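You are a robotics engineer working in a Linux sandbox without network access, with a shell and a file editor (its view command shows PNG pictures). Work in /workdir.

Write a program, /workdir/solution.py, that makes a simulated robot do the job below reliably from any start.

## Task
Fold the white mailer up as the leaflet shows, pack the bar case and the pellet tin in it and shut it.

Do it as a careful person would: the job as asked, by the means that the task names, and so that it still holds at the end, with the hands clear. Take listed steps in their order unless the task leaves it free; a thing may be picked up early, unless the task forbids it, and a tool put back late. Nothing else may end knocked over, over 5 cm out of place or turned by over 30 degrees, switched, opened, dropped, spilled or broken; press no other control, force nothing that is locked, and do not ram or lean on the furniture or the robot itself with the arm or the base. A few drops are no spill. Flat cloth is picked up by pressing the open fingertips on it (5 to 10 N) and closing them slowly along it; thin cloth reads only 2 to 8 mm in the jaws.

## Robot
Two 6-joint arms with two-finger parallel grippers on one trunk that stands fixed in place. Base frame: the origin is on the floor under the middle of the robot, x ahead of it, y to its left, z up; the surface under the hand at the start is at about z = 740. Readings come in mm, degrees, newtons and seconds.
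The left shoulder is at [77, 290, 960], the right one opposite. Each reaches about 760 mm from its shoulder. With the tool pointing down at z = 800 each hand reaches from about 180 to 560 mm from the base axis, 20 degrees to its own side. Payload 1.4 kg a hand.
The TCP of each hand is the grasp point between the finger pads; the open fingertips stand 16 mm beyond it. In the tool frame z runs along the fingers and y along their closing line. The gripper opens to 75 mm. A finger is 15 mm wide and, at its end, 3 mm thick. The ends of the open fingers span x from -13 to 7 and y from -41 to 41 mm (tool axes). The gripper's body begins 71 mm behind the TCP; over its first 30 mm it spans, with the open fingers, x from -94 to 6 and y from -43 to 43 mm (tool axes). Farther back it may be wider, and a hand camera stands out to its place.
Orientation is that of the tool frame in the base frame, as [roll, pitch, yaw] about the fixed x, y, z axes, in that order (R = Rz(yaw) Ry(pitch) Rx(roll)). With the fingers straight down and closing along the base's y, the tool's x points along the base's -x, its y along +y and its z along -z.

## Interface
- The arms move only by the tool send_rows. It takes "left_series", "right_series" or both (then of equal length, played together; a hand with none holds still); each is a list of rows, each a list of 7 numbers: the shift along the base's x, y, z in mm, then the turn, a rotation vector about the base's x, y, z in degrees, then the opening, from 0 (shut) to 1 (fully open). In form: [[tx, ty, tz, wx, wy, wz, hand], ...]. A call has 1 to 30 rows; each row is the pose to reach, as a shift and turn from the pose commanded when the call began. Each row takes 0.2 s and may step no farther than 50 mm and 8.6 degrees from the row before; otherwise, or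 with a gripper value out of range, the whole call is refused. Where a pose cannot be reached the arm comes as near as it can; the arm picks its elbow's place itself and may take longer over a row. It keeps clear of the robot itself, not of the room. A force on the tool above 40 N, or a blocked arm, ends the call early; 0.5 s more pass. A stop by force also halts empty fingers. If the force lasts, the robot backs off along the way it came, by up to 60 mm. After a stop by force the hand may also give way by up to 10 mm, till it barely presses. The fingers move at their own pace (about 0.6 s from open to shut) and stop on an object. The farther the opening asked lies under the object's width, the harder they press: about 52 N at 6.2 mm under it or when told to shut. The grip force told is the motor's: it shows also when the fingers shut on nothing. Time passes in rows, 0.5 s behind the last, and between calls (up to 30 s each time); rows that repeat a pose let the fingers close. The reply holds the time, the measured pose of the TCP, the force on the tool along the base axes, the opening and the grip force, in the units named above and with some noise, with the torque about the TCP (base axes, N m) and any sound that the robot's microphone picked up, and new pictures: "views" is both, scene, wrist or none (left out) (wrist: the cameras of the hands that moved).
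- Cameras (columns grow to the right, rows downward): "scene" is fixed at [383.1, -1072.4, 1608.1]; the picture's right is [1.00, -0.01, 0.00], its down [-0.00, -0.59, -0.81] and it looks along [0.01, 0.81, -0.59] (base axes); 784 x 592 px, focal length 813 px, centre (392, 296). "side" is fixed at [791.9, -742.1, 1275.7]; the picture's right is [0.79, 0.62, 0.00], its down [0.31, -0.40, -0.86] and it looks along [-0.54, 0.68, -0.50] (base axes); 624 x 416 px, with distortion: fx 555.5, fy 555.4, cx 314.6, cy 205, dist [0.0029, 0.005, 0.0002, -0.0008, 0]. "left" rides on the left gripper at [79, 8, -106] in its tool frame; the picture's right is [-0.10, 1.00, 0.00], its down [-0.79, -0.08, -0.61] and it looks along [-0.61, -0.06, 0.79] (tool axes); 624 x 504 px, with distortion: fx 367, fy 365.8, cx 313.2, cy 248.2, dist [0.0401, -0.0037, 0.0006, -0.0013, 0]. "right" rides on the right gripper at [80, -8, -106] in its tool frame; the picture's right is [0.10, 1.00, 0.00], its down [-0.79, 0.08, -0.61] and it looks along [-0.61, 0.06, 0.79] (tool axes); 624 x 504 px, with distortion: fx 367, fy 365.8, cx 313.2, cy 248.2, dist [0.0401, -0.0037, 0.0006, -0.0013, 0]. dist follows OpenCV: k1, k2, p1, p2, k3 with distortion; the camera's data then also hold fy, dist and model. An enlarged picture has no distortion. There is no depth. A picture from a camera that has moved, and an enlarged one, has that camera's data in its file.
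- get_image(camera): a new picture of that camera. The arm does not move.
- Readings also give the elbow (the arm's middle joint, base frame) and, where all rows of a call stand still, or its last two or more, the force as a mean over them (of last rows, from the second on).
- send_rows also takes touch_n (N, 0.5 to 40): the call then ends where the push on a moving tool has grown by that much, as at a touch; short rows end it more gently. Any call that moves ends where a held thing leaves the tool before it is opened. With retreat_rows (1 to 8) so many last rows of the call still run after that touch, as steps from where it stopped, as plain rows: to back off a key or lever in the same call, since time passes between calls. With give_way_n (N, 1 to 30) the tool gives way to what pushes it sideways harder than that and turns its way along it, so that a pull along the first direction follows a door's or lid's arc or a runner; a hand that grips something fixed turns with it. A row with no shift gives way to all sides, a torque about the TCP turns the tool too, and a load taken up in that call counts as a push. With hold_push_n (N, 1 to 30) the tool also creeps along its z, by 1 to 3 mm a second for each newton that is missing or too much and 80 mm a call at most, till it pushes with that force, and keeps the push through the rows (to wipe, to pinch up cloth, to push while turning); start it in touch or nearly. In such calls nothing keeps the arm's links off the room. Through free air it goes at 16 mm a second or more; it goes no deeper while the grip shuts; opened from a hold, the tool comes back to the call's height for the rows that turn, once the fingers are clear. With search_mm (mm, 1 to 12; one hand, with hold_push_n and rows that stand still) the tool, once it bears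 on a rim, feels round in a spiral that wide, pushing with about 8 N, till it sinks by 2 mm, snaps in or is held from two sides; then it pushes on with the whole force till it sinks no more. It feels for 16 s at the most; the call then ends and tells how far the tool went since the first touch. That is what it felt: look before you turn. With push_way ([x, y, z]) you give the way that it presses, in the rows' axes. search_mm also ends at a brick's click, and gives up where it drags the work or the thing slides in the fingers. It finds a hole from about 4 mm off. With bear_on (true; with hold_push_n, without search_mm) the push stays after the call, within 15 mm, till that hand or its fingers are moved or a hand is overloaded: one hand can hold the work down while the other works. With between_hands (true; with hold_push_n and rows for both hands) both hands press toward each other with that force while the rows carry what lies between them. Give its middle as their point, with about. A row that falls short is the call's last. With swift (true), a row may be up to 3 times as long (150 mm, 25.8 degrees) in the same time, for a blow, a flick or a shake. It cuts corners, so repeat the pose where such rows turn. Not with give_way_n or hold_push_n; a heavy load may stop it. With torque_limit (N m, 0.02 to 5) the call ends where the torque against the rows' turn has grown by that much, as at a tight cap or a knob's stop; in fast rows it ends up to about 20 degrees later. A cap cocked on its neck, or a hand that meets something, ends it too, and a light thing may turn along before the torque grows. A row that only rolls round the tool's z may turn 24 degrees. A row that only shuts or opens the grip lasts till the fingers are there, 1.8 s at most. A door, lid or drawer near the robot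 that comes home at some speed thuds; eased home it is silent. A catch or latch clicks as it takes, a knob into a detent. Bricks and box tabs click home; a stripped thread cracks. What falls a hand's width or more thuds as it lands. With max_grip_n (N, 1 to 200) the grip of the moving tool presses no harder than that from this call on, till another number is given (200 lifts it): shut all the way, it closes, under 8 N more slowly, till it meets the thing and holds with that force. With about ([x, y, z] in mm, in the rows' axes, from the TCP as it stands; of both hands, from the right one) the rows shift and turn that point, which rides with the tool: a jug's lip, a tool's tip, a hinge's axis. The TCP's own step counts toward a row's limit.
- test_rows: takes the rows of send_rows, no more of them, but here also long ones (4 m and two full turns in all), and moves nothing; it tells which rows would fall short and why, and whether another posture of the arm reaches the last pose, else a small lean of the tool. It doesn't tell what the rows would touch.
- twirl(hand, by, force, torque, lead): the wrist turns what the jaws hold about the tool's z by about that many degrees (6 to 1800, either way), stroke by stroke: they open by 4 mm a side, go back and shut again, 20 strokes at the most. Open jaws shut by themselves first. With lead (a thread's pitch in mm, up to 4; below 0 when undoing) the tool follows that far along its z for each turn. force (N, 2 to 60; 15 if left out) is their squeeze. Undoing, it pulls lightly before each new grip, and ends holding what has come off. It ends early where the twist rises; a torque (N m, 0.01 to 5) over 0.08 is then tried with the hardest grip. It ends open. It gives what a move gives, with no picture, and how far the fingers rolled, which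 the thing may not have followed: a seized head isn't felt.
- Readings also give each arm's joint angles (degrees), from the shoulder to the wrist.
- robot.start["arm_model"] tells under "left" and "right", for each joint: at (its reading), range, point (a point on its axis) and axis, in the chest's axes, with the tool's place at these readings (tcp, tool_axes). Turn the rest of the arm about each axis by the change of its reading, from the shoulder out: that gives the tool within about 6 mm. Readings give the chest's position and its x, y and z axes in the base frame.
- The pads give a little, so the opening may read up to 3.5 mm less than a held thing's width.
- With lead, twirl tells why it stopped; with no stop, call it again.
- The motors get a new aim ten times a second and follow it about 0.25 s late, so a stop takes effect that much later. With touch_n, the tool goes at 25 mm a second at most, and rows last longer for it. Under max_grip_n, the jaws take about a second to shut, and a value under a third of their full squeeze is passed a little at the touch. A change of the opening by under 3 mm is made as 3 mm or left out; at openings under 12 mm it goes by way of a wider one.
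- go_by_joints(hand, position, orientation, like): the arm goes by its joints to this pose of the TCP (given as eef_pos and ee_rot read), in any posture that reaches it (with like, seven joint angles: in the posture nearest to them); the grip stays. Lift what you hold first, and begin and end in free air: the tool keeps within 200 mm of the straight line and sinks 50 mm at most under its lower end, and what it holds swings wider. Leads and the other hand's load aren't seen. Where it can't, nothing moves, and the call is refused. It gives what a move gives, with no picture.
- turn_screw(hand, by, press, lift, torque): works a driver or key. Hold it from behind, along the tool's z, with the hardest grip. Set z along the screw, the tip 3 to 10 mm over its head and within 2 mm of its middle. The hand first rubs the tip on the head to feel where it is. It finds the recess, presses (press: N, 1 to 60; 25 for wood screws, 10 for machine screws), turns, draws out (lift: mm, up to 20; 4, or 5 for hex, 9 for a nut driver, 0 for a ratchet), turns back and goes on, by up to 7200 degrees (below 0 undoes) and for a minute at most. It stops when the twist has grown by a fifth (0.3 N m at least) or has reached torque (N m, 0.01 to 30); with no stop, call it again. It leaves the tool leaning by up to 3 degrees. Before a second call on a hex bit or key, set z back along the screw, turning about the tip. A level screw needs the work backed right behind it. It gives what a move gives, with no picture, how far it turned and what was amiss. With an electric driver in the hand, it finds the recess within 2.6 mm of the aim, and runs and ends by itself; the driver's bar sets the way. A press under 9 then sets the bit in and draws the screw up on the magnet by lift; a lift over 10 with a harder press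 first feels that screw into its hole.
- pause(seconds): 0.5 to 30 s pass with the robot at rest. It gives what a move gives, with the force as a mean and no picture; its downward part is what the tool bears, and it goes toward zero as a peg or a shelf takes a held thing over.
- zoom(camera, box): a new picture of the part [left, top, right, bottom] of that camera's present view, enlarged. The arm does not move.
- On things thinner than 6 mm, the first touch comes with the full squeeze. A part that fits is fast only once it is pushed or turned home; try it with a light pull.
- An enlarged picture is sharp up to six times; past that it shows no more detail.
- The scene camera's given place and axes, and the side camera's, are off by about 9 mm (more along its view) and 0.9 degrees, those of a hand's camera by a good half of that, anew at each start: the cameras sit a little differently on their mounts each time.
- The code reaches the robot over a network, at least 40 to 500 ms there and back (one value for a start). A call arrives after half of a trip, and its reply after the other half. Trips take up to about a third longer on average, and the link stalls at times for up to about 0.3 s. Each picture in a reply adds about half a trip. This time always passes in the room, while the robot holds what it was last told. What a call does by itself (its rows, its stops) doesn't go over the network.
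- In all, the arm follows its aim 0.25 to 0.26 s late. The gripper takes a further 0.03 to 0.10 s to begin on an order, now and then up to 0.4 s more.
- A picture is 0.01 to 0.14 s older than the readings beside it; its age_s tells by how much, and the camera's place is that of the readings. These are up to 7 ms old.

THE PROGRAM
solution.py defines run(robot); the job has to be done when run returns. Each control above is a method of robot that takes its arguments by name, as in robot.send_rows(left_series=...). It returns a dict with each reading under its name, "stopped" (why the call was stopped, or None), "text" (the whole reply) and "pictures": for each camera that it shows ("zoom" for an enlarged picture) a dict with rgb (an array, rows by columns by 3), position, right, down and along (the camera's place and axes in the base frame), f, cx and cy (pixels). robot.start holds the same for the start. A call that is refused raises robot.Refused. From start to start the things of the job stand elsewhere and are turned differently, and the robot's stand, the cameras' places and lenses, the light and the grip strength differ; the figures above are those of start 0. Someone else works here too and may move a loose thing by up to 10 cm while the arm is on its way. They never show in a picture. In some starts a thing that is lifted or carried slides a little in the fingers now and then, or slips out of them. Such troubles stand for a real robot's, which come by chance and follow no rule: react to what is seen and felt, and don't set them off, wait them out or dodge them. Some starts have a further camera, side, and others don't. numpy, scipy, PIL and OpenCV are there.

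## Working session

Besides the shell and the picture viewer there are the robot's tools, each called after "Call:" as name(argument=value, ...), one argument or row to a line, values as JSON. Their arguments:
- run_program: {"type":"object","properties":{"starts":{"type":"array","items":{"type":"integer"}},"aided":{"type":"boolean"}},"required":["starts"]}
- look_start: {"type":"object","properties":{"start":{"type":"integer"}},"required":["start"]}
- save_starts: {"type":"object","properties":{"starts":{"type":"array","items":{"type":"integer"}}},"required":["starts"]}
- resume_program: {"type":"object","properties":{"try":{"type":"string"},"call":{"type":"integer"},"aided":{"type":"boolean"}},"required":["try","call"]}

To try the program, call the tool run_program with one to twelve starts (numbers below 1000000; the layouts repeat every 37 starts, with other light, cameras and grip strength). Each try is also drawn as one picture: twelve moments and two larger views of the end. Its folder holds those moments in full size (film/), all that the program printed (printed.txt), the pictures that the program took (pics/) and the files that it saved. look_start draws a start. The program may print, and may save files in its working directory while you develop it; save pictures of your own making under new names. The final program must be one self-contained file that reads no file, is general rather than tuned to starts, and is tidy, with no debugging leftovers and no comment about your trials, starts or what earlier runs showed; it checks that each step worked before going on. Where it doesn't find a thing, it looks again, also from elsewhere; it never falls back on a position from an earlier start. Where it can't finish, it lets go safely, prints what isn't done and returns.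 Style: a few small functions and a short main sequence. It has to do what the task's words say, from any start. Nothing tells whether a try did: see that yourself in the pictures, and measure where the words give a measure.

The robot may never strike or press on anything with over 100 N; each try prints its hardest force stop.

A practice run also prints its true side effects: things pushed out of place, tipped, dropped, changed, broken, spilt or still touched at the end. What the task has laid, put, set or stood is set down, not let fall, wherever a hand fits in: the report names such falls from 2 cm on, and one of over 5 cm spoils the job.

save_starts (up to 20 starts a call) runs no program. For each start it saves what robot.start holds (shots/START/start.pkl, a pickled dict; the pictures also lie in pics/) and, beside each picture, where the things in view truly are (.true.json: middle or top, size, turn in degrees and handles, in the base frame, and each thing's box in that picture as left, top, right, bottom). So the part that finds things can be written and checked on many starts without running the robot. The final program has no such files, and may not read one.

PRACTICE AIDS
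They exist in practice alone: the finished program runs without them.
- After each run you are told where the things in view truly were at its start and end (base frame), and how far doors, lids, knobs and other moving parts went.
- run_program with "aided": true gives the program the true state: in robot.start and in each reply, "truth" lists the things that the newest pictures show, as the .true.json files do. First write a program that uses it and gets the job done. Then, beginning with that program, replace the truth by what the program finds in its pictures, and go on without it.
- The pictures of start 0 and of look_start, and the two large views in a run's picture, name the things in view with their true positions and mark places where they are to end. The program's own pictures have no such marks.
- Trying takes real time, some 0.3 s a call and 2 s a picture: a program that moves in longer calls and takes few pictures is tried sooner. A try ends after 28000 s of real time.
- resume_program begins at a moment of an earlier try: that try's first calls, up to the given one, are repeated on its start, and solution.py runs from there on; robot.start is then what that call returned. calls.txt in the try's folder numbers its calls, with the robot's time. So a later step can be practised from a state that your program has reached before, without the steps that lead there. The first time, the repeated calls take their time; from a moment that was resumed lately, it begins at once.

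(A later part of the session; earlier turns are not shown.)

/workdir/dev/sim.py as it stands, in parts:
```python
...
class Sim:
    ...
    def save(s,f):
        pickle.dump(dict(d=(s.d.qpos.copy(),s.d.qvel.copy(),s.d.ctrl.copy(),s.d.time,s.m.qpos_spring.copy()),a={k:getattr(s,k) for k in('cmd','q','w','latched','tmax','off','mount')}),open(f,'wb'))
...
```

```bash
cd /workdir; cat dev/model.py dev/see.py
```

```text
# ---------------------------------------------------------------- the mailer

def mirrored(points, x=1, y=1):
    return [(px * x, py * y) for px, py in points]


def both_halves(points, x=1, y=1):
    return points + mirrored(points, x, y)[::-1]


def panel_table():
    """Name: parent, a point of the crease, the way out from it, outline. Flat blank, mm, x to the right, y to the lid."""
    notch = [(11 * cos(a), 11 * sin(a) - 115) for a in (0, 35, 70)]
    tuck = [(57.5 + 25 * cos(a), 250 + 25 * sin(a)) for a in (0, 22, 45, 68, 90)]
    ear = [(95, 57.5), (141, 57.5), (145, 61.5), (145, 97.5), (120, 111.5), (95, 113)]
    wing = [(86.8, 118.5), (97, 120.5), (110, 127.5), (122, 138.5), (139, 162.5), (139, 195.5), (86.8, 213.5)]
    inner = [(166.1, 51.5), (225, 48.7), (225, 38.5), (228, 37), (228, 20), (225, 18.5)]
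    table = {'base': (None, (0, 0), (1, 0), both_halves([(98.2, -54), (98.2, 54)], x=-1)),
             'front wall': ('base', (0, -54), (0, -1), both_halves([(95, -54), (95, -115)] + notch, x=-1)),
             'back wall': ('base', (0, 54), (0, 1), both_halves([(95, 54), (95, 115)], x=-1)),
             'lid': ('back wall', (0, 115), (0, 1), both_halves([(86.8, 115), (86.8, 219.5)], x=-1)),
             'tuck flap': ('lid', (0, 219.5), (0, 1), both_halves([(82.5, 219.5)] + tuck, x=-1))}
    for side, s in ('right', 1), ('left', -1):
        for name, parent, y, outline in (
                ('front ear', 'front wall', -85, mirrored(ear, y=-1)), ('back ear', 'back wall', 85, ear),
                ('lid wing', 'lid', 166, wing), ('outer wall', 'base', 0, both_halves([(98.2, 55.5), (159.3, 55.5)], y=-1)),
                ('wall top', side + ' outer wall', 0, both_halves([(159.3, 52), (166.1, 52)], y=-1)),
                ('inner wall', side + ' wall top', 0, both_halves(inner, y=-1))):
            table[f'{side} {name}'] = (parent, (outline[0][0] * s, y), (s, 0), mirrored(outline, x=s))
    return table


HALF_CARD = 1.5
PANELS = panel_table()
SLOTS = [mirrored([(89.5, 17), (92.8, 17), (92.8, 40), (89.5, 40)], x, y) for x in (1, -1) for y in (1, -1)]
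HINGES = list(PANELS)[1:]
SIDE_PARTS = 'outer wall', 'wall top', 'inner wall'
FOLD_RANGES = {'front wall': (0, 108), 'back wall': (0, 108), 'outer wall': (0, 96), 'lid': (-56, 96), 'flap': (-8, 112),
               'ear': (-56, 112), 'wing': (-8, 124)}
CORNERS = [mirrored(pair, x) for x in (1, -1) for pair in (  # inner corners of the blank that face each other
    [(91, 221), (-152, -62)], [(152, 62), (-152, -62)], [(91, 221), (0, -109)])]


def panel_map():
    """The flat blank as a picture of panel numbers, two pixels a mm."""
    numbers = np.full((1200, 1200), 255, np.uint8)
    for number, outline in [*enumerate(panel[3] for panel in PANELS.values()), *((255, slot) for slot in SLOTS)]:
        cv2.fillPoly(numbers, [np.int32(np.round(2 * np.array(outline) + 600))], number)
    return numbers


def panel_at(points):
    columns, rows = np.clip(np.round(2 * points[..., :2] + 600), 0, 1199).astype(int).T
    return PANEL_MAP[rows, columns].T


def edge_points():
    """Points along all edges of the panels: the panel's number, the point, the way out, and whether it is a cut edge."""
    found = []
    outlines = [(number, panel[3], 1) for number, panel in enumerate(PANELS.values())] + [(0, slot, -1) for slot in SLOTS]
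    for number, outline, way in outlines:
        corners = np.array([(*corner, 0) for corner in outline])
        way *= np.sign(cv2.contourArea(np.float32(outline), True))
        for a, b in zip(corners, np.roll(corners, -1, 0)):
            count = max(1, int(np.linalg.norm(b - a) / 4))
            found += [(number, a + (b - a) * (i + 0.5) / count, way * unit(np.cross(b - a, UP))) for i in range(count)]
    numbers, points, outward = map(np.array, zip(*found))
    return numbers, points, outward, panel_at(points + outward) == 255


def lineage(name):
    return [name] + lineage(PANELS[name][0]) if name else []


PANEL_MAP = panel_map()
EDGES = edge_points()
MOVES_WITH = np.array([[hinge in lineage(name) for hinge in HINGES] for name in PANELS])


class Mailer:
    """The mailer with its base at x, y and yaw, and its creases folded by these angles."""

    def __init__(self, values):
        self.centre, self.yaw = vec(values[0], values[1], TABLE), values[2]
        self.axes = turn(UP, self.yaw)
        self.x, self.y = self.axes.T[:2]
        self.folds = dict(zip(HINGES, values[3:]))
        self.frames, self.hinges = {'base': (self.axes, self.at(0, 0, HALF_CARD))}, []
        for name, angle in self.folds.items():
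            parent, crease, out, _ = PANELS[name]
            axes, shift = self.frames[parent]
            crease, axis = vec(*crease, 0), vec(out[1], -out[0], 0)
            own = axes @ turn(axis, angle)
            self.frames[name] = own, shift + (axes - own) @ crease
            self.hinges.append((shift + axes @ crease, axes @ axis))

    def folded(self, folds):
        return Mailer(np.r_[self.centre[:2], self.yaw, list((self.folds | folds).values())])

    def at(self, x, y, z=0):
        return self.centre + self.axes @ vec(x, y, z)

    def on(self, panel, x, y, z=0):
        """Where the point x, y of the flat blank has got to, z above the middle of the card."""
        axes, shift = self.frames[panel]
        return shift + axes @ vec(x, y, z)

    def cover(self, eye, points):
        """How far the first panel on each line of sight lies in front of its point (very negative: there is none)."""
        axes, shifts = map(np.array, zip(*self.frames.values()))
        start = np.einsum('kij,ki->kj', axes, eye - shifts)[:, None]
        way = (points - eye) @ axes
        share = -start[..., 2] / (way[..., 2] + 1e-9)
        hit = (panel_at(start + share[..., None] * way) == np.arange(len(axes))[:, None]) & (share > 0)
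        return np.where(hit, 1 - share, -9).max(0) * np.linalg.norm(points - eye, axis=1)


# ---------------------------------------------------------------- seeing

def sample(image, pixels):
    if pixels.size == 0:
        return pixels[..., 0]
    return cv2.remap(image, np.float32(pixels), None, cv2.INTER_LINEAR)


class View:
    """A picture, sorted into white card, wooden table and black robot, and the camera that took it."""

    def __init__(self, picture, arm=None):
        self.lens, self.arm = picture, arm
        self.eye, self.axes = vec(*picture['position']), np.transpose([picture[k] for k in ('right', 'down', 'along')])
        self.given = self.eye, self.axes
        self.rgb = cv2.GaussianBlur(np.float32(picture['rgb']), (0, 0), 0.8) + 1
        red, blue = self.rgb[..., 0], self.rgb[..., 2]
        self.light, self.pale = np.log(blue), np.log(blue / red)
        self.card = np.float32((blue > 0.77 * red) & (red > 70))
        self.wood = np.float32((blue < 0.73 * red) & (red > 70))
        self.blue = np.float32((blue > 1.5 * red) & (blue > 45))
        dark = cv2.morphologyEx(np.float32((self.rgb.max(2) < 70) & (red < blue + 13)), cv2.MORPH_OPEN, np.ones((11, 11)))
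        self.clear = 1 - cv2.dilate(dark, np.ones((7, 7)))

    def project(self, points):
        local = (points - self.eye) @ self.axes
        x, y = (np.clip(local[..., i] / np.maximum(local[..., 2], 1), -1.5, 1.5) for i in (0, 1))
        k1, k2, p1, p2, k3 = np.zeros(5) if self.lens.get('dist') is None else self.lens['dist']
        r = x * x + y * y
        radial = 1 + k1 * r + k2 * r ** 2 + k3 * r ** 3
        x, y = x * radial + 2 * p1 * x * y + p2 * (r + 2 * x * x), y * radial + p1 * (r + 2 * y * y) + 2 * p2 * x * y
        return np.stack([self.lens['f'] * x + self.lens['cx'], self.lens.get('fy', self.lens['f']) * y + self.lens['cy']], -1)

    def gradient(self, points, directions):
        """How many pixels each point moves along its direction in the picture for a mm along x, y and z."""
        return np.column_stack([((self.project(points + e) - self.project(points - e)) * directions).sum(1) / 2 for e in np.eye(3)])

    def from_above(self, image, centre, cells, cell, height=0):
        """The image laid on a level square grid round centre; rows go along y and columns along x."""
        x, y = np.meshgrid(*[np.arange(-cells, cells + 1.0) * cell] * 2)
        return sample(image, self.project(np.dstack([x + centre[0], y + centre[1], 0 * x + TABLE + height])))

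    def edges(self, box, wanted=None):
        """Points of the mailer where bright card should give way to something darker, with their pixels and ways out."""
        panels, points, out, cut = (column if wanted is None else column[wanted[EDGES[0]]] for column in EDGES)
        axes, shifts = (np.array(part)[panels] for part in zip(*box.frames.values()))
        points, out = shifts + np.einsum('nij,nj->ni', axes, points), np.einsum('nij,nj->ni', axes, out)
        distance = np.linalg.norm(self.eye - points, axis=1)
        sight = (self.eye - points) / distance[:, None]
        facing, end_on = (axes[..., 2] * sight).sum(1), (out * sight).sum(1)
        face = np.sign(facing)[:, None] * axes[..., 2]
        points, across = points + HALF_CARD * face, out * abs(facing)[:, None] - face * end_on[:, None]
        pixels = self.project(points)
        normals = (self.project(points + np.cross(out, face)) - pixels) @ [[0, 1], [-1, 0]]
        normals *= np.sign(((self.project(points + across) - pixels) * normals).sum(1))[:, None]
        normals /= np.linalg.norm(normals, axis=1)[:, None] + 1e-9
        cut = cut & (2 * HALF_CARD * end_on * self.lens['f'] / distance > 1.5)
        outline = (abs(facing) > 0.2) & (box.cover(self.eye, points + 5 * across) < -999)
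        use = (cut | outline) & (sample(self.clear, pixels[None])[0] > 0.99) & (box.cover(self.eye, points + 0.5 * (face + out)) < 0)
        return panels[use], points[use], pixels[use], normals[use]

    def nearest_edges(self, pixels, normals, reach):
        """For each pixel, how far along its normal the card ends, and whether it does end within reach."""
        steps = np.arange(-reach - 0.5, reach + 0.6, 0.5)
        starts = [pixels + along * normals @ [[0, 1], [-1, 0]] for along in (-2.5, 0, 2.5)]
        line = lambda image, by: sum(sample(image, start[:, None] + (steps + by)[:, None] * normals[:, None]) for start in starts) / 3
        drop = np.maximum(line(self.light, -1) - line(self.light, 1), 1.3 * (line(self.pale, -1) - line(self.pale, 1)))
        on_card = np.clip(1 + 3 * (line(self.pale, -2) + 0.26), 0, 1)
        score = np.minimum(drop, 0.5 + drop / 9) * on_card * line(self.clear, 3) * np.exp(-0.5 * (steps / reach) ** 2)
        rows, best = np.arange(len(pixels)), score[:, 1:-1].argmax(1) + 1
        before, peak, after = (drop[rows, best + i] for i in (-1, 0, 1))
        return steps[best] + 0.25 * np.clip((after - before) / (2 * peak - before - after + 1e-6), -2, 2), score[rows, best] > 0.1

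    def fingertips(self, guesses):
        """The pixels of the ends of the dark fingers, which point up in a hand's picture."""
        found = []
        for column, row in guesses.astype(int) - 36:
            window = cv2.resize(self.rgb[row:row + 84, column:column + 72, 0], None, fx=4, fy=4, interpolation=cv2.INTER_CUBIC)
            count, parts = cv2.connectedComponents(np.uint8(window < np.percentile(window, (5, 70)).mean()))
            rows, columns = np.nonzero(parts == 1 + np.bincount(parts[-1], minlength=count + 1)[1:].argmax())
            if len(rows) == 0 or rows.min() == 0:
                return np.full((2, 2), np.nan)
            found.append((column + columns[rows < rows.min() + 14].mean() / 4 - 0.4, row + rows.min() / 4 - 0.4))
        return np.array(found)


def match_shape(view, evidence, centre, height, solids, yaws, reach, cell):
    """Slides and turns a shape, given as convex solids about centre, over a view of the level at this height.
    Gives the x, y and yaw where the evidence is for it inside and against it just outside, and how well it fits."""
    origin, best = vec(centre[0], centre[1], TABLE), (-np.inf, None)
    cells, slack = int(max(np.linalg.norm(solid, axis=1).max() for solid in solids) * 1.2 / cell) + 8, int(reach / cell)
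    evidence = view.from_above(evidence, centre, cells + slack, cell, height)
    for yaw in yaws:
        shape, band = np.zeros((2 * cells + 1,) * 2, np.float32), np.ones((11, 11))
        for solid in solids:
            rays = origin + solid @ turn(UP, yaw).T - view.eye
            shadow = view.eye - origin + rays * (TABLE + height - view.eye[2]) / np.minimum(rays[:, 2:], -10)
            cv2.fillConvexPoly(shape, cv2.convexHull(np.int32(16 * (shadow[:, :2] / cell + cells))), 1, shift=4)
        shape = 2 * shape - cv2.dilate(shape, band) - 0.7 * cv2.erode(shape, band)
        _, score, _, found = cv2.minMaxLoc(cv2.matchTemplate(evidence, shape, cv2.TM_CCORR) / abs(shape).sum())
        if score > best[0]:
            best = score, np.r_[origin[:2] + (np.array(found) - slack) * cell, yaw]
    return best


def match_mailer(view, values, turns, reach):
    box = Mailer(np.r_[0, 0, 0, values[3:]])
    panels = [np.array([box.on(name, *corner) - box.centre for corner in panel[3]]) for name, panel in PANELS.items()]
    return match_shape(view, view.card - view.wood, values, 0, panels, values[2] + turns, reach, 4)


class Belief:
    """What the hands' pictures have shown so far. A Kalman filter over the mailer's place and folds and, for each arm,
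    its joint offsets, the error in its camera's mount and the camera's wobble in the present picture."""

    PLACE, BOX = np.arange(3), np.arange(3 + len(HINGES))
    ARM = {'left': len(BOX) + np.arange(18).reshape(3, 6), 'right': len(BOX) + np.arange(18, 36).reshape(3, 6)}

    def __init__(self):
        arm = np.repeat([1.2, 2.5, 4, 0.5, 1, 1], 3)
        self.spread = np.diag(np.r_[np.full(len(self.BOX), 0.1), arm, arm] ** 2)
        self.values = np.zeros(len(self.spread))

    def forget(self, indices, values, doubt):
        self.values[indices] = values
        self.spread[indices], self.spread[:, indices] = 0, 0
        self.spread[indices, indices] = np.square(doubt)

    def place_camera(self, view):
        """Puts the camera of a hand's view where it is believed to be; gives the hand's TCP, axes and Jacobian."""
        arm, (eye, camera) = view.arm, view.given
        arm.offsets, mount, wobble = self.values[self.ARM[arm.name]]
        read_at, read_axes, _ = arm.forward(arm.joints)
        at, axes, jacobian = arm.forward(arm.joints + arm.offsets)
        view.axes = axes @ read_axes.T @ camera @ from_rotvec((mount + wobble)[3:])
        view.eye = at + axes @ read_axes.T @ (eye + camera @ (mount + wobble)[:3] - read_at)
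        return at, axes, jacobian

    def slopes(self, view, points, directions, panels=None):
        """How each point's pixel moves along its direction with each value. Points without panels ride with the hand."""
        joints, mount, wobble = self.ARM[view.arm.name]
        gradients, slopes = view.gradient(points, directions), np.zeros((len(points), len(self.values)))
        about = lambda pivot: np.radians(np.cross(points - pivot, gradients))
        slopes[:, mount] = -np.hstack([gradients @ view.axes, about(view.eye) @ view.axes])
        if panels is not None:
            (tcp, _, jacobian), box = self.place_camera(view), Mailer(self.values)
            folds = np.column_stack([about(pivot) @ axis for pivot, axis in box.hinges]) * MOVES_WITH[panels]
            slopes[:, self.BOX] = np.hstack([gradients[:, :2], about(box.centre)[:, 2:], folds])
            slopes[:, joints] = -np.radians(gradients) @ jacobian[:3] - about(tcp) @ jacobian[3:]
            slopes[:, wobble] = slopes[:, mount]
        return slopes

    def begin(self, view):
        """Takes up a new view, and learns how the camera sits on the hand from the ends of the open fingers."""
        self.forget(self.ARM[view.arm.name][2], 0, np.repeat([0.5, 0.12], 3))
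        tcp, axes, _ = self.place_camera(view)
        tips = np.array([tcp + axes @ vec(7, way * (view.arm.width / 2 + 2), 16) for way in (-1, 1)])
        misses = view.fingertips(view.project(tips)) - view.project(tips)
        doubt = self.spread.diagonal()[self.ARM[view.arm.name][1, 2]] ** 0.5
        if abs(misses[0] - misses[1]).max() < 20 and np.linalg.norm(misses) < 4 + 30 * doubt:
            slopes = self.slopes(view, np.repeat(tips, 2, 0), np.tile(np.eye(2), (2, 1))) / 1.5
            self.spread = np.linalg.inv(np.linalg.inv(self.spread) + slopes.T @ slopes)
            self.values += self.spread @ slopes.T @ misses.ravel() / 1.5
        self.place_camera(view)

    def update(self, views, guess, reaches):
        """Fits all values to the edges in these views, from this guess at them, looking ever less far for the edges."""
        prior, certainty, self.values = self.values, np.linalg.inv(self.spread), guess.copy()
        for reach in reaches:
            information, pull, scale = certainty.copy(), certainty @ (prior - self.values), max(1.5, reach / 2)
            for view in views:
                self.place_camera(view)
                panels, points, pixels, normals = view.edges(Mailer(self.values))
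                misses, found = view.nearest_edges(pixels, normals, reach)
                weights = found / (1 + (misses / scale) ** 2) ** 2 / (1.5 * scale) ** 2
                slopes = self.slopes(view, points, normals, panels)
                information += slopes.T * weights @ slopes
                pull += slopes.T @ (weights * misses)
            self.values += np.linalg.solve(information, pull)
        self.spread = np.linalg.inv(information)
        for view in views:
            self.place_camera(view)


def support(views, values, reach=2, wanted=None):
    """For each panel, how many edge points the views should show and how many of them they do show."""
    box, counts = Mailer(values), np.zeros((2, len(PANELS)))
    for view in views:
        panels, _, pixels, normals = view.edges(box, wanted)
        counts += [np.bincount(panels, weights, len(PANELS)) for weights in (None, view.nearest_edges(pixels, normals, reach)[1])]
    return counts


def merit(views, values, reach=2, wanted=None):
    sought, met = support(views, values, reach, wanted).sum(1)
    return met - 0.4 * sought


def scan_folds(views, values, indices, reach=3):
    """The values with each of these folds, one after another, at the angle that the views bear out best."""
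    values = values.copy()
    for index, limits in ((i, limits) for i in indices for kind, limits in FOLD_RANGES.items() if HINGES[i - 3].endswith(kind)):
        usual, angles, scores = values[index], np.arange(*limits, reach + 1), []
        for values[index] in angles:
            scores.append(merit(views, values, reach, MOVES_WITH[:, index - 3]) - 0.12 * abs(values[index] - usual))
        values[index] = angles[np.argmax(scores)]
    return values


def table_edge(views):
    """How far ahead of the robot the wood begins."""
    wood = sum(view.from_above(view.wood, (400, 0), 120, 4) for view in views)
    counts = (wood > 0.5).sum(0)[120::-1]
    return 400 - 4 * np.argmax(counts < 0.2 * counts[:10].mean())


Item = namedtuple('Item', 'name width solid turns colour')
CASE = Item('bar case', 43, np.array([(x, y, z) for x in (-63, 63) for y in (-21.5, 21.5) for z in (0, 17)]), np.arange(-90, 90, 3), 'blue')
TIN = Item('pellet tin', 52, np.array([26 * heading(a) + 17 * UP for a in range(0, 360, 10)]), np.zeros(1), 'card')


def match_item(view, item, centre, reach, box):
    """The x, y and yaw at which a view shows the item, or None. The mailer is blotted out."""
    evidence = getattr(view, item.colour) - view.wood
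    for name, panel in PANELS.items():
        cv2.fillPoly(evidence, [np.int32(view.project(np.array([box.on(name, *corner) for corner in panel[3]])))], 0)
    score, place = match_shape(view, evidence, centre, 17, [item.solid], item.turns, reach, 3)
    if score > (0.45 if item is CASE else 0.6):
        return match_shape(view, evidence, place, 17, [item.solid], place[2] + item.turns[::6] / 20, 8, 1)[1]


def match_packed(views, item, box):
    """The x, y and yaw of the item in the box's own frame, if both views show it there alike; else None."""
    places = []
    for view in views:
        rest = 1 - cv2.morphologyEx(np.float32(view.pale > 0.3), cv2.MORPH_CLOSE, np.ones((45, 45)))
        evidence = 1 - 2 * rest
        if item is TIN:  # it differs from the shaded floor only by its brightness
            around = cv2.GaussianBlur(view.light * rest, (0, 0), 12) / (cv2.GaussianBlur(rest, (0, 0), 12) + 1e-6)
            evidence = np.clip(8 * (view.light - around), -1, 1) * rest
        opening = np.int32(view.project(np.array([box.at(x, y, 62) for x, y in both_halves([(90, -52), (90, 58)], x=-1)])))
        evidence *= cv2.fillPoly(0 * evidence, [opening], 1)
        top, yaws = item.solid * (1, 1, 0) + 20 * UP, box.yaw + item.turns[abs(item.turns) < 35]
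        score, place = match_shape(view, evidence, box.centre, 20, [top], yaws, 60, 1.5)
        if score > 0.45:
            places.append(np.r_[(place - box.centre)[:2] @ box.axes[:2, :2], place[2] - box.yaw])
    if len(places) == 2 and abs(places[0] - places[1]).max() < 12:
        return np.mean(places, 0)
```

View /workdir/runs/037_start115/film/10_827s.png

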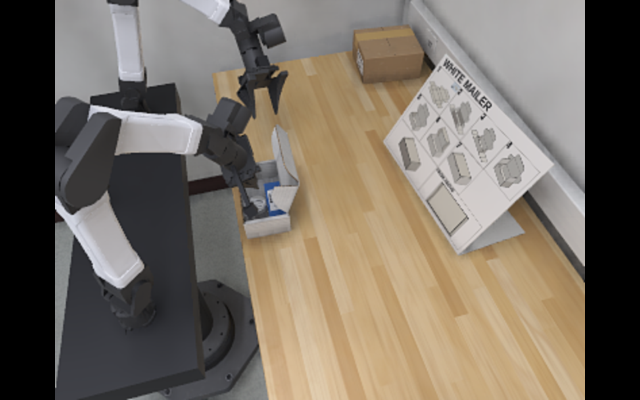

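```bash
cd /workdir; ls runs/037_start115/pics | grep png | tail -24; cat dev/mont.py; python3 - <<'E'
from PIL import Image
import glob
fs=sorted(glob.glob('runs/037_start115/pics/*.png'))[-14:]
print(fs)
W=624;H=504
im=Image.new('RGB',(W*4,H*2))
sel=fs[0:8]
for i,f in enumerate(sel):
    im.paste(Image.open(f).resize((W,H)),((i//2)*W,(i%2)*H))
im.resize((1872,756)).save('pics/m115.png')
E
```

```text
262_right.png
265_right.png
273_left.png
274_right.png
277_right.png
280_right.png
292_left.png
293_right.png
303_left.png
304_right.png
319_left.png
320_right.png
337_left.png
338_right.png
346_left.png
347_right.png
362_left.png
363_right.png
378_left.png
379_right.png
394_left.png
395_right.png
410_left.png
411_right.png
import sys
from PIL import Image
def mont(files,out='/tmp/m.png',cols=3,w=620):
    ims=[Image.open(f).convert('RGB') for f in files]
    ims=[i.resize((w,int(i.height*w/i.width)),Image.LANCZOS) for i in ims]
    h=max(i.height for i in ims); rows=(len(ims)+cols-1)//cols
    W=Image.new('RGB',(w*cols,h*rows))
    for k,i in enumerate(ims): W.paste(i,(w*(k%cols),h*(k//cols)))
    W.save(out)
if __name__=='__main__': mont(sys.argv[3:],cols=int(sys.argv[1]),w=int(sys.argv[2]))
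['runs/037_start115/pics/319_left.png', 'runs/037_start115/pics/320_right.png', 'runs/037_start115/pics/337_left.png', 'runs/037_start115/pics/338_right.png', 'runs/037_start115/pics/346_left.png', 'runs/037_start115/pics/347_right.png', 'runs/037_start115/pics/362_left.png', 'runs/037_start115/pics/363_right.png', 'runs/037_start115/pics/378_left.png', 'runs/037_start115/pics/379_right.png', 'runs/037_start115/pics/394_left.png', 'runs/037_start115/pics/395_right.png', 'runs/037_start115/pics/410_left.png', 'runs/037_start115/pics/411_right.png']
```

View /workdir/pics/m115.png

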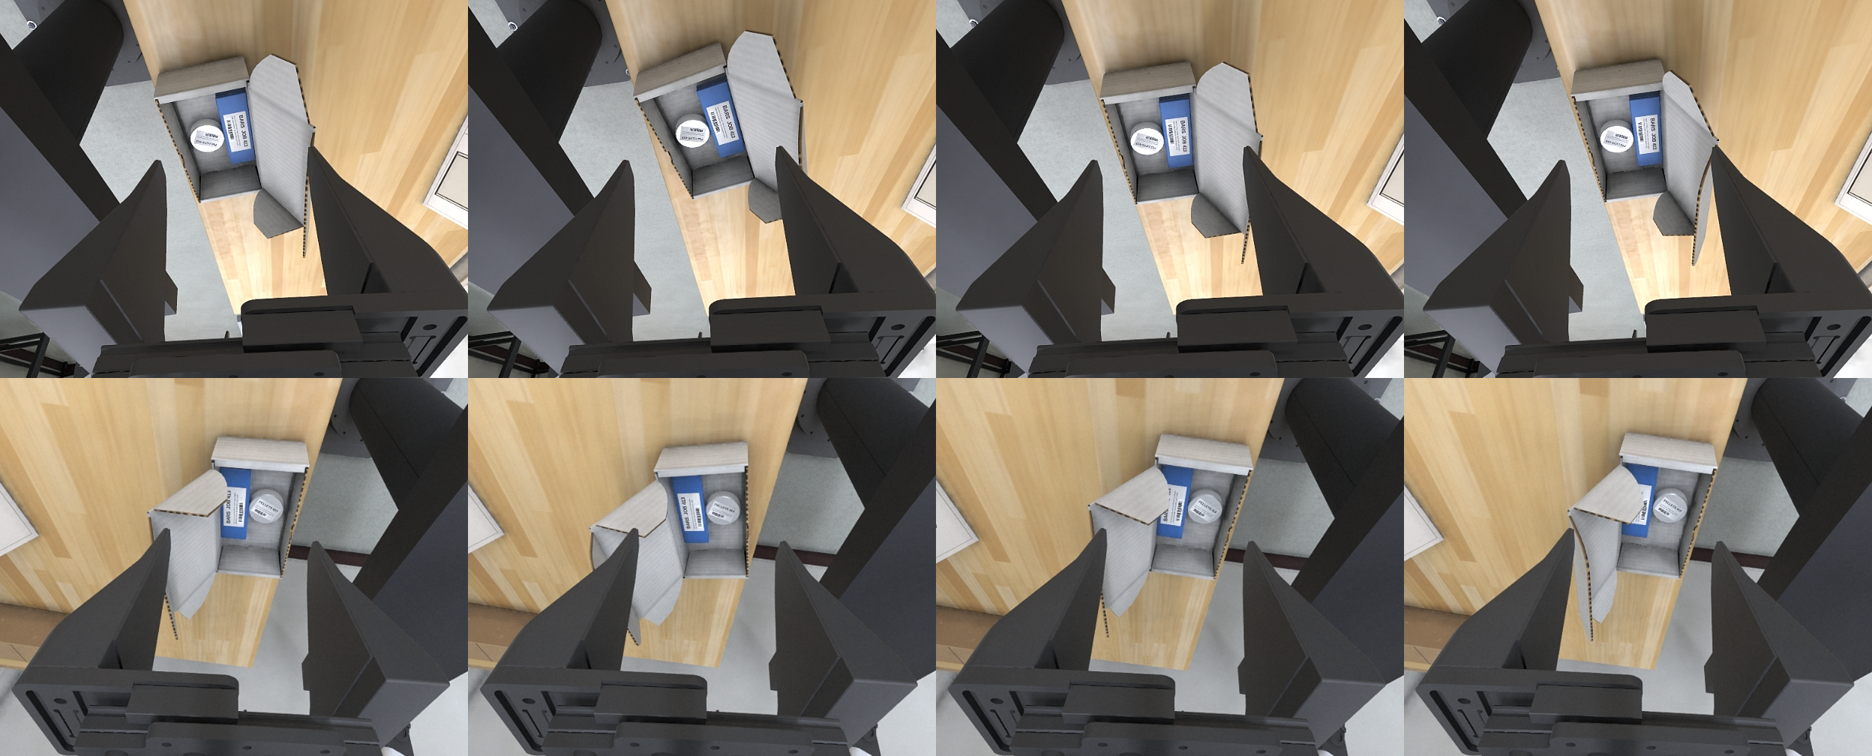

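```bash
cd /workdir; python3 - <<'E'
from PIL import Image
import glob
fs=sorted(glob.glob('runs/037_start115/pics/*.png'))[-8:]
W=624;H=504
im=Image.new('RGB',(W*4,H*2))
for i,f in enumerate(fs):
    im.paste(Image.open(f).crop((150,0,500,380)).resize((W,H)),((i//2)*W,(i%2)*H))
im.resize((1872,756)).save('pics/m115b.png')
E
sed -n '255,306p' runs/037_start115/calls.txt | tr '\n' ';'; cat dev/core.py dev/debug.py dev/devrun.py dev/mk.py
```

```text
255 555.5 s get_image;256 558.3 s send_rows;257 561.3 s send_rows;258 563.3 s send_rows;259 566.0 s send_rows;260 569.7 s send_rows;261 572.1 s send_rows;262 574.2 s send_rows;263 577.1 s send_rows;264 577.3 s get_image;265 577.4 s get_image;266 581.7 s send_rows;267 584.7 s send_rows;268 586.6 s send_rows;269 589.5 s send_rows;270 593.3 s send_rows;271 596.3 s send_rows;272 601.2 s send_rows;273 604.6 s send_rows;274 606.4 s send_rows;275 613.0 s pause;276 615.3 s send_rows;277 617.4 s send_rows;278 623.1 s send_rows;279 623.2 s get_image;280 623.4 s get_image;281 628.9 s send_rows;282 631.9 s send_rows;283 633.7 s send_rows;284 636.1 s send_rows;285 638.0 s send_rows;286 641.1 s send_rows;287 645.9 s send_rows;288 650.0 s send_rows;289 651.4 s send_rows;290 653.2 s send_rows;291 659.8 s pause;292 662.1 s send_rows;293 664.1 s send_rows;294 669.8 s send_rows;295 669.9 s get_image;296 670.1 s get_image;297 675.1 s send_rows;298 677.1 s send_rows;299 681.5 s send_rows;300 683.4 s send_rows;301 685.0 s send_rows;302 686.6 s send_rows;303 689.9 s send_rows;304 690.0 s get_image;305 690.2 s get_image;306 692.7 s send_rows;"""Folds a roll-end mailer from its flat blank, packs the bar case and the pellet tin, and shuts it."""
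import re
from collections import namedtuple
from contextlib import suppress
from copy import deepcopy

import cv2
import numpy as np
from scipy.optimize import least_squares
from scipy.spatial.transform import Rotation

TABLE = 740.0
UP, NONE = np.array([0.0, 0.0, 1.0]), np.zeros(3)
COMPLIANCE = np.array([0.8, 0.77, 0.75, 5.2, 6.0, 6.0])  # of the joints, degrees per N m
FRICTION = np.array([0.2, 0.36, 0.35, 0.3, 0.3, 0.25])  # by so many degrees a joint trails its command
JOINTS = [0, 1, 3, 4, 5, 6]  # the readings list one more joint, which is fixed
TRIES = 4  # for each step of the job


class Failed(Exception):
    """A step of the job could not be done."""


# ---------------------------------------------------------------- geometry

def vec(*values):
    return np.array(values, float)


def unit(v):
    return np.asarray(v, float) / np.linalg.norm(v)


def cos(degrees):
    return np.cos(np.radians(degrees))


def sin(degrees):
    return np.sin(np.radians(degrees))


def turn(axis, degrees):
    x, y, z = unit(axis)
    k = np.array([[0, -z, y], [z, 0, -x], [-y, x, 0]])
    return np.eye(3) + sin(degrees) * k + (1 - cos(degrees)) * k @ k


def rotvec(matrix):
    return np.degrees(Rotation.from_matrix(matrix).as_rotvec())


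def from_rotvec(degrees):
    return Rotation.from_rotvec(np.radians(degrees)).as_matrix()


def heading(degrees):
    return vec(cos(degrees), sin(degrees), 0)


def tool(camera, lean=None, tilt=0):
    """Fingers down with the camera on the given side, then the wrist leant over by tilt toward lean."""
    x = unit(camera)
    upright = np.column_stack([x, np.cross(-UP, x), -UP])
    return turn(np.cross(UP, lean), tilt) @ upright if tilt else upright


# ---------------------------------------------------------------- arms

# The end of a finger (+1 or -1 along the tool's y; 0 is midway between them) at point, pushing with force.
Aim = namedtuple('Aim', 'point axes width force finger', defaults=(0.0, NONE, 0))


def fingertip(width, finger):
    return vec(0, finger * (width / 2 + 1), 16)


def tcp_of(aim):
    return aim.point - aim.axes @ fingertip(aim.width, aim.finger)


class Arm:
    def __init__(self, name, start):
        model, chest = start['arm_model'][name], vec(*start['chest position'])
        self.name = name
        self.side = 1 if name == 'left' else -1
        self.zero, self.limits = np.array(model['at'])[JOINTS], np.array(model['range'])[JOINTS]
        self.pivots = np.array(model['point'])[JOINTS] + chest
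        self.axes = np.array(model['axis'])[JOINTS]
        self.tcp, self.tool_axes = model['tcp'] + chest, np.array(model['tool_axes']).T
        self.offsets = np.zeros(6)  # true joint angles less their readings
        self.read(start)
        self.command = self.reading
        self.aim, self.wanted, self.travel = self.present_aim(), self.joints, np.zeros(6)

    def read(self, reply):
        rotation = Rotation.from_euler('xyz', reply[self.name + '_ee_rot'], degrees=True).as_matrix()
        self.width = reply[self.name + '_gripper_width']
        self.reading = (vec(*reply[self.name + '_eef_pos']), rotation, self.width)
        self.joints = np.array(reply[self.name + '_joint angles'])[JOINTS]
        self.force = -vec(*reply.get(self.name + '_mean force', reply[self.name + '_ft_force']))

    def halt(self):
        """Takes the pose that the hand has got to for its command, as the robot does after a stop."""
        self.command = (*self.reading[:2], self.width if self.command[2] else 0)

    def present_aim(self):
        return Aim(self.tip(), self.forward(self.joints + self.offsets)[1], self.command[2])

    def tip(self, finger=0):
        position, rotation, _ = self.forward(self.joints + self.offsets)
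        return position + rotation @ fingertip(self.width, finger)

    def forward(self, joints):
        """The TCP, the tool's axes and the Jacobian (mm and radians) at these joint angles."""
        rotation, shift, pivots, axes = np.eye(3), np.zeros(3), [], []
        for pivot, axis, angle in zip(self.pivots, self.axes, joints - self.zero):
            pivots.append(rotation @ pivot + shift)
            axes.append(rotation @ axis)
            rotation = rotation @ turn(axis, angle)
            shift = pivots[-1] - rotation @ pivot
        position = rotation @ self.tcp + shift
        jacobian = np.vstack([np.cross(axes, position - pivots).T, np.transpose(axes)])
        return position, rotation @ self.tool_axes, jacobian

    def solve(self, position, rotation, joints=None):
        """Joint angles, near these or else wrist up, that come nearest to this pose, and by how many mm they miss it."""
        if joints is None:
            reach = position - self.pivots[0]
            joints = vec(-self.side * np.degrees(np.arctan2(reach[1], reach[0])), 35, 105, 50, 90, 0)
        scale = vec(1, 1, 1, 200, 200, 200)
        for _ in range(60):
            at, axes, jacobian = self.forward(joints)
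            error = np.r_[position - at, np.radians(rotvec(rotation @ axes.T))] * scale
            if np.linalg.norm(error) < 0.02:
                break
            jacobian = jacobian * scale[:, None]
            step = np.degrees(np.linalg.solve(jacobian.T @ jacobian + 4 * np.eye(6), jacobian.T @ error))
            joints = np.clip(joints + step * min(1, 30 / abs(step).max()), *self.limits.T)
        return joints, np.linalg.norm(error)

    def reaches(self, aim):
        """Whether the arm gets to this aim with something to spare, not folded tight, its camera clear of the table and
        of the robot's platform."""
        position = tcp_of(aim)
        joints, miss = self.solve(position + 12 * unit(position - self.pivots[1]), aim.axes)
        x, _, z = position + aim.axes @ vec(102, 8 * self.side, -108)
        return miss < 0.5 and (abs(joints[:, None] - self.limits) > 5).all() and joints[2] < 146 and z > TABLE + 25 and (x > 150 or z > 930)

    def posture(self, aim):
        """Joint angles that put the fingertip on its aim. Where a joint would meet its end, the hand turns a little."""
        def error(joints):
            position, rotation, _ = self.forward(joints)
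            return np.r_[position + rotation @ fingertip(aim.width, aim.finger) - aim.point, rotvec(rotation @ aim.axes.T) / 10]
        low, high = self.limits.T + self.offsets + [[2], [-2]]
        joints, miss = self.solve(tcp_of(aim), aim.axes)
        if miss < 0.5 and (low < joints).all() and (joints < high).all():
            return joints
        fits = [least_squares(error, np.clip(guess, low, high), bounds=(low, high)) for guess in (joints, self.wanted)]
        best = min(fits, key=lambda fitted: fitted.cost)
        if np.linalg.norm(best.fun) > 2.2:
            raise Failed(f'the {self.name} hand cannot reach {np.round(aim.point)}')
        return best.x

    def lead_to(self, aim):
        """Joint angles to command for the next aim: the soft joints must be led past it, for its force and their friction."""
        joints = self.posture(aim)
        torque = self.forward(joints)[2].T @ np.r_[aim.force, np.cross(aim.point - tcp_of(aim), aim.force)] / 1000
        self.aim, self.wanted, self.travel = aim, joints, np.clip(self.travel + (joints - self.wanted) / 0.2, -1, 1)
        return joints - self.offsets + torque * COMPLIANCE + self.travel * FRICTION

    def pose(self, joints):
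        return (*self.forward(joints)[:2], self.aim.width)

    def series(self, poses):
        """These poses as an argument for send_rows."""
        position, rotation, _ = self.command
        return {self.name + '_series': [np.r_[p - position, rotvec(r @ rotation.T), w / 75].tolist() for p, r, w in poses]}


def pose_gap(a, b):
    return np.linalg.norm(b[0] - a[0]), np.linalg.norm(rotvec(b[1] @ a[1].T)), abs(b[2] - a[2])


def between(a, b, share):
    rotation = from_rotvec(share * rotvec(b[1] @ a[1].T)) @ a[1]
    return a[0] + share * (b[0] - a[0]), rotation, a[2] + share * (b[2] - a[2])


class Rig:
    """Both arms, moved through lists of aims."""

    def __init__(self, robot):
        self.robot = robot
        self.arms = self.left, self.right = Arm('left', robot.start), Arm('right', robot.start)
        self.belief, self.views, self.clicks = Belief(), [], 0
        self.station = None  # how far ahead the middle of the box is to stand
        self.parked = {}  # where each item was put aside
        self.felt = set()  # what the hands have felt to be done

    @property
    def box(self):
        return Mailer(self.belief.values)

    def note(self, reply):
        self.left.read(reply)
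        self.right.read(reply)
        self.clicks += (reply.get('heard') or '').count('click')
        return reply

    def play(self, poses, hold=0, resumes=3, **options):
        """Sends each arm its list of poses, one a row. The robot also stops where card slips out from between open
        fingers that only push it, or where a jolt reaches the hand that holds still; then the rows go on."""
        count = max(map(len, poses.values())) + hold
        plan = {arm: (poses.get(arm, [arm.command]) + poses.get(arm, [arm.command])[-1:] * count)[:count] for arm in self.arms}
        for first in range(0, count, 30):
            stopped = self.send({arm: plan[arm][first:first + 30] for arm in poses}, options)
            if not stopped:
                continue
            stop = re.search(r'row (\d+) \((left|right) hand\): the (held thing left|force on the tool)', stopped)
            hand = stop and getattr(self, stop[2])
            if not (stop and resumes and (hand.aim.width > 0 if 'held' in stop[3] else hand not in poses)):
                raise Failed('a move was ' + stopped.split(';')[0])
            row = min(count, first + int(stop[1])) - 1
            rest = {arm: [between(arm.command, rows[row], i / 4) for i in (1, 2, 3)] + rows[row:] for arm, rows in plan.items()}
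            return self.play(rest, 0, resumes - 1, **options)

    def send(self, poses, options):
        """One call of up to 30 rows; tells why it was stopped, if it was."""
        series = {name: rows for arm in poses for name, rows in arm.series(poses[arm]).items()}
        try:
            stopped = self.note(self.robot.send_rows(**series, **options))['stopped']
        except self.robot.Refused as refusal:
            raise Failed(f'a move was refused: {refusal}') from None
        for arm, rows in poses.items():
            arm.command = rows[-1]
        if stopped:
            for arm in self.arms:
                arm.halt()
        return stopped

    def allows(self, arm, *aims):
        """Whether the arm can go through these aims, by its own model and by the robot's word."""
        poses = [(tcp_of(aim), aim.axes, aim.width) for aim in aims]
        return all(map(arm.reaches, aims)) and 'fall short' not in self.robot.test_rows(**arm.series(poses))['text']

    def together(self, aims, step=30, **options):
        """Takes each arm along straight lines through its aims, in steps of at most this many mm."""
        rows = {arm: [arm.command] for arm in aims}
        for stage in zip(*aims.values()):
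            legs = {arm: (rows[arm][-1], arm.pose(arm.lead_to(aim))) for arm, aim in zip(aims, stage)}
            count = max(1, *(int(np.ceil(np.divide(pose_gap(*leg), (step, 8, 25)).max())) for leg in legs.values()))
            for arm, leg in legs.items():
                rows[arm] += [between(*leg, (i + 1) / count) for i in range(count)]
        self.play({arm: poses[1:] for arm, poses in rows.items()}, **options)

    def move(self, arm, *aims, **options):
        self.together({arm: aims}, **options)

    def swing_rows(self, arm, aim):
        """Rows through free air that turn every joint evenly, so that none meets its limit on the way."""
        first, last = arm.solve(*arm.command[:2], arm.joints)[0], arm.lead_to(aim)
        fine = [arm.pose(first + s * (last - first)) for s in np.linspace(0, 1, 121)]
        floor = min(fine[0][0][2], fine[-1][0][2])
        fine = [(vec(p[0], p[1], max(p[2], floor)), r, w) for p, r, w in fine]
        rows = [arm.command]
        for pose, following in zip(fine, fine[1:]):
            shift, angle, _ = pose_gap(rows[-1], following)
            if shift > 48 or angle > 8.4:
                rows.append(pose)
        return rows[1:] + fine[-1:]

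    def swing(self, *pairs):
        """Takes each (arm, aim) through free air, all at once."""
        for _ in range(2):
            self.play({arm: self.swing_rows(arm, aim) for arm, aim in pairs}, hold=1)
            pairs = [(arm, aim) for arm, aim in pairs if np.greater(pose_gap(arm.command, arm.reading)[:2], (15, 5)).any()]
            if not pairs:
                return
            for arm, _ in pairs:
                arm.halt()
        raise Failed(f'the {pairs[0][0].name} arm fell short of its aim')


# ---------------------------------------------------------------- development only
TRUTH, SEEN, LAST = {}, [None], {}
_note = Rig.note


def say(*words):
    if globals().get('QUIET'):
        print(*words, file=open('status.txt', 'a'))
    else:
        print(*words)


def _take(reply):
    for x in reply.get('truth') or []:
        TRUTH[x['name'].replace('white mailer ', '')] = x


def note(self, reply):
    _take(reply)
    for line in reply['text'].split('\n'):
        if any(word in line for word in ('sound', 'click', 'thud', 'heard')):
            say('  ~', line[:150])
    return _note(self, reply)


Rig.note = note
if 'Sim' in globals():
    _swing = Rig.swing

    def swing(self, *pairs):
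        self.robot.free = [arm.name for arm, _ in pairs]
        _swing(self, *pairs)
        self.robot.free = ()
    Rig.swing = swing
_short = lambda n: ''.join(w[0] for w in n.split()).upper() if ' ' in n else n
_f = lambda v: ','.join(f'{x:.0f}' for x in v)


def status(rig, tag, show=True):
    if not show:
        return
    box = rig.box
    out = [f'{tag}:']
    if not np.array_equal(rig.belief.values[:19].round(), SEEN[0]):
        SEEN[0] = rig.belief.values[:19].round()
        out += [f'box {_f(rig.belief.values[:3])}'] + [f'{_short(k)}{v:.0f}' for k, v in box.folds.items() if abs(v) > 2.5] + ['|']
    if 'white mailer' in TRUTH:
        m = TRUTH['white mailer']
        now = {'at': f"{_f(m['centre'][:2])},{m['yaw']:.0f}", 'tilt': f"{m['tilt']:.0f}", **{_short(k): f"{v['now']:.0f}" for k, v in TRUTH.items() if 'now' in v}}
        R = turn(UP, m['yaw'])
        for k in 'bar case', 'pellet tin':
            if k in TRUTH and np.linalg.norm(d := R.T @ (vec(*TRUTH[k]['centre']) - m['centre'])) < 130:
                now['@' + k[0]] = _f(d) + f",{(TRUTH[k]['yaw'] - m['yaw'] + 90) % 180 - 90:.0f}" * (k == 'bar case') + f" t{TRUTH[k]['tilt']:.0f}" * (TRUTH[k].get('tilt', 0) > 3)
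        out += [k + v for k, v in now.items() if v != LAST.get(k, '0') and (k == 'at' or k[0] == '@' or abs(float(v) - float(LAST.get(k, 0))) > 0.5 + ('W' not in k[1:])) and not LAST.update({k: v})]
    for a in rig.arms:
        tip = box.axes.T @ (a.tip(a.aim.finger) - box.centre)
        if abs(np.r_[tip, a.width] - LAST.get(a.name, 0)).max() > 1.5 and np.linalg.norm(tip) < 290:
            LAST[a.name] = np.r_[tip, a.width]
            out += [f"| {a.name[0].upper()} {_f(tip)} e {_f(box.axes.T @ (a.tip(a.aim.finger) - a.aim.point))} F {_f(box.axes.T @ a.force)}" + f" w{a.width:.0f}" * (0.5 < a.width < 74)]
    say(*out, *(rig.robot.report() if 'Sim' in globals() else ()))
    if 'Sim' in globals():
        rig.robot.snap(tag)


# ---------------------------------------------------------------- development only: checkpoints
import base64, pickle, traceback, zlib


def dump(rig):
    arms = [{k: tuple(v) if k == 'aim' else v for k, v in a.__dict__.items()} for a in rig.arms]
    return pickle.dumps(dict(belief=rig.belief.__dict__, parked=rig.parked, felt=rig.felt, station=rig.station, arms=arms))


def restore(robot, state):
    state, rig = pickle.loads(state), Rig.__new__(Rig)
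    rig.robot, rig.belief, rig.parked, rig.clicks = robot, Belief(), state['parked'], 0
    rig.felt = state.get('felt') or {x + ' set down' for x in state.get('packed', ())} | {x + ' side rolled' for x in state.get('rolled', ())}
    rig.station, rig.views = state.get('station', 360), []
    rig.belief.__dict__.update(state['belief'])
    rig.arms = rig.left, rig.right = Arm.__new__(Arm), Arm.__new__(Arm)
    for a, d in zip(rig.arms, state['arms']):
        a.__dict__.update(d)
        a.aim = Aim(*a.aim[:5])
    return rig


def do(rig, index):
    carry_out(rig, job(*rig.arms)[index])


class LogRobot:
    def __init__(s, r, n):
        s._r, s.start, s.Refused, s.n, s.states = r, r.start, r.Refused, n, {}
        s.log = [('start', {}, s._strip(r.start), n)]

    def _strip(s, r):
        r = dict(r)
        if 'pictures' in r:
            r['pictures'] = {c: {k: v for k, v in p.items() if k != 'rgb'} for c, p in r['pictures'].items()}
        return r

    def __getattr__(s, n):
        f = getattr(s._r, n)

        def call(**k):
            r = f(**k)
            s.n += 1
            s.log.append((n, k, s._strip(r), s.n))
            _take(r)
            return r
        return call


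SURVEYS, _track = [], track


def track(rig, views, *args):
    if not SURVEYS or SURVEYS[-1]['n'] != rig.robot.n:
        SURVEYS.append(dict(n=rig.robot.n, state=dump(rig), args=args, truth={k: v['now'] for k, v in TRUTH.items() if 'now' in v},
                            views=[(v.arm.name, {**v.lens, 'rgb': cv2.imencode('.png', v.lens['rgb'])[1]}) for v in views]))
    return _track(rig, views, *args)


def run(robot):
    robot = LogRobot(robot, CALL)
    rig = restore(robot, zlib.decompress(base64.b64decode(STATE))) if STATE else Rig(robot)
    try:
        for step in STEPS:
            eval(step)
            robot.states[robot.n] = dump(rig)
            say(f'== {robot.n} {step}')
    except Failed as e:
        print('FAILED', step, e)
    except Exception:
        print(traceback.format_exc()[-600:])
    finally:
        pickle.dump((robot.log, robot.states, SURVEYS), open('log.pkl', 'wb'))
"""mk.py [try call] 'step; step' -> solution.py (development build)"""
import sys,pickle,base64,zlib,os,py_compile
os.chdir('/workdir/dev'); a=sys.argv[1:]
src=''.join(open(f).read() for f in('core.py','model.py','see.py','moves.py','steps.py','job.py','debug.py','devrun.py','x.py')); state,call='',0
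if len(a)==3:
    call=int(a[1]); state=base64.b64encode(zlib.compress(pickle.load(open(f'../runs/{a[0]}/log.pkl','rb'))[1][call])).decode()
import re; a[-1]=re.sub(r'(\d+)\.\.(\d+)',lambda m:';'.join(f'do(rig,{i})' for i in range(int(m[1]),int(m[2])+1)),a[-1])
steps=[x.strip() for x in a[-1].split(';')]; steps=[x.replace(',R',',rig.right').replace(',L',',rig.left') if '(' in x else x+'(rig)' for x in steps]
open('../solution.py','w').write(src+f'\nSTATE, CALL, STEPS, QUIET = {state!r}, {call}, {steps!r}, {not call}\n'); py_compile.compile('../solution.py',doraise=True)
```

View /workdir/pics/m115b.png

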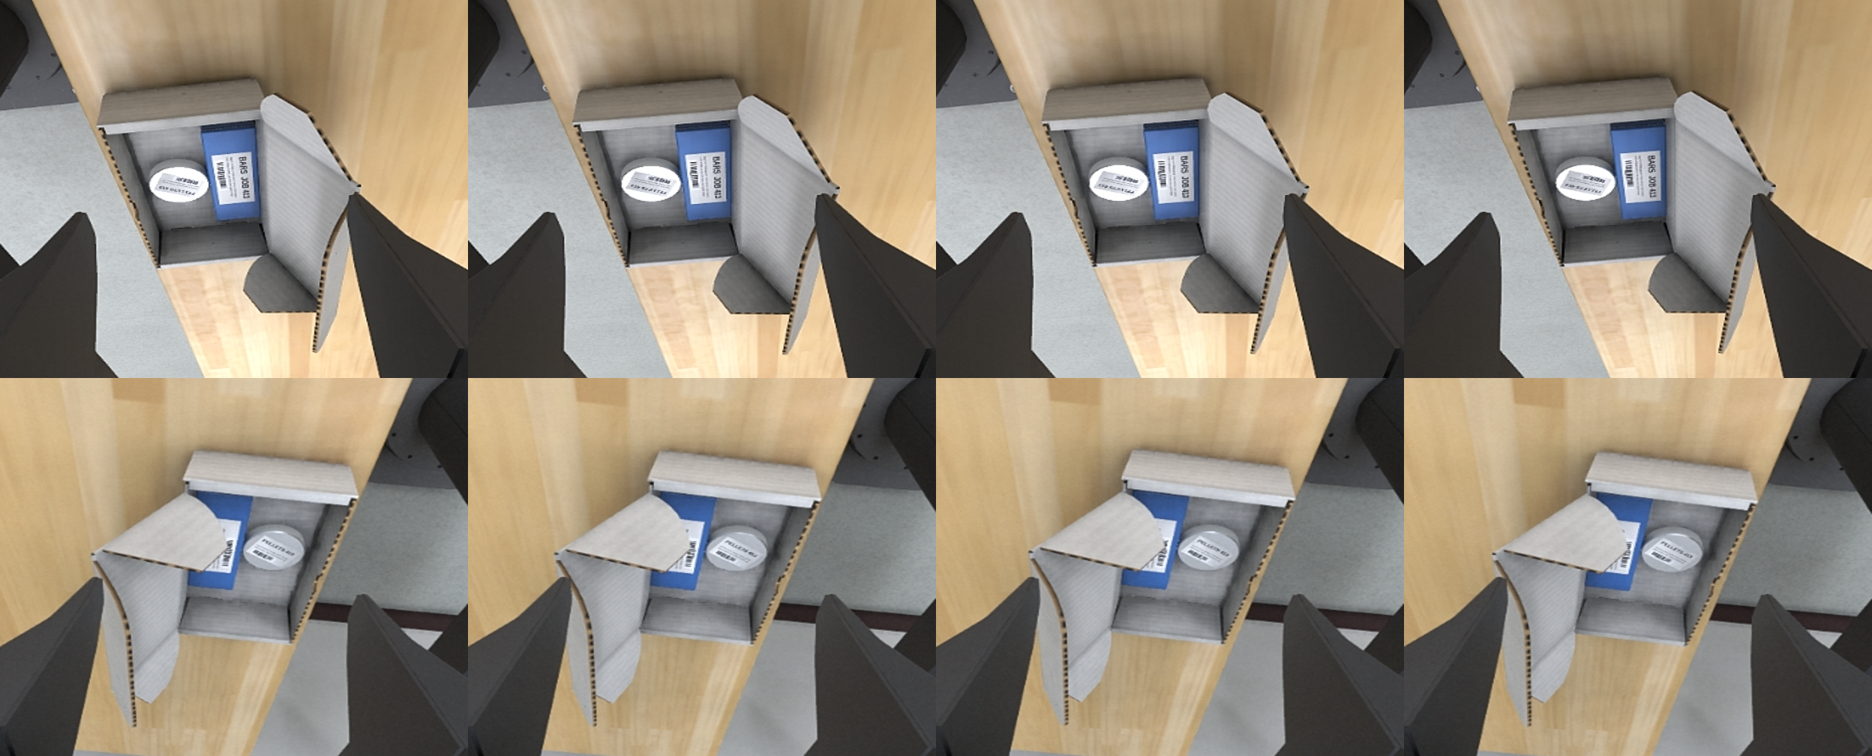

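```bash
cd /workdir/dev; python3 mk.py '0..17'; wc -l ../solution.py
```

```text
1735 ../solution.py
```

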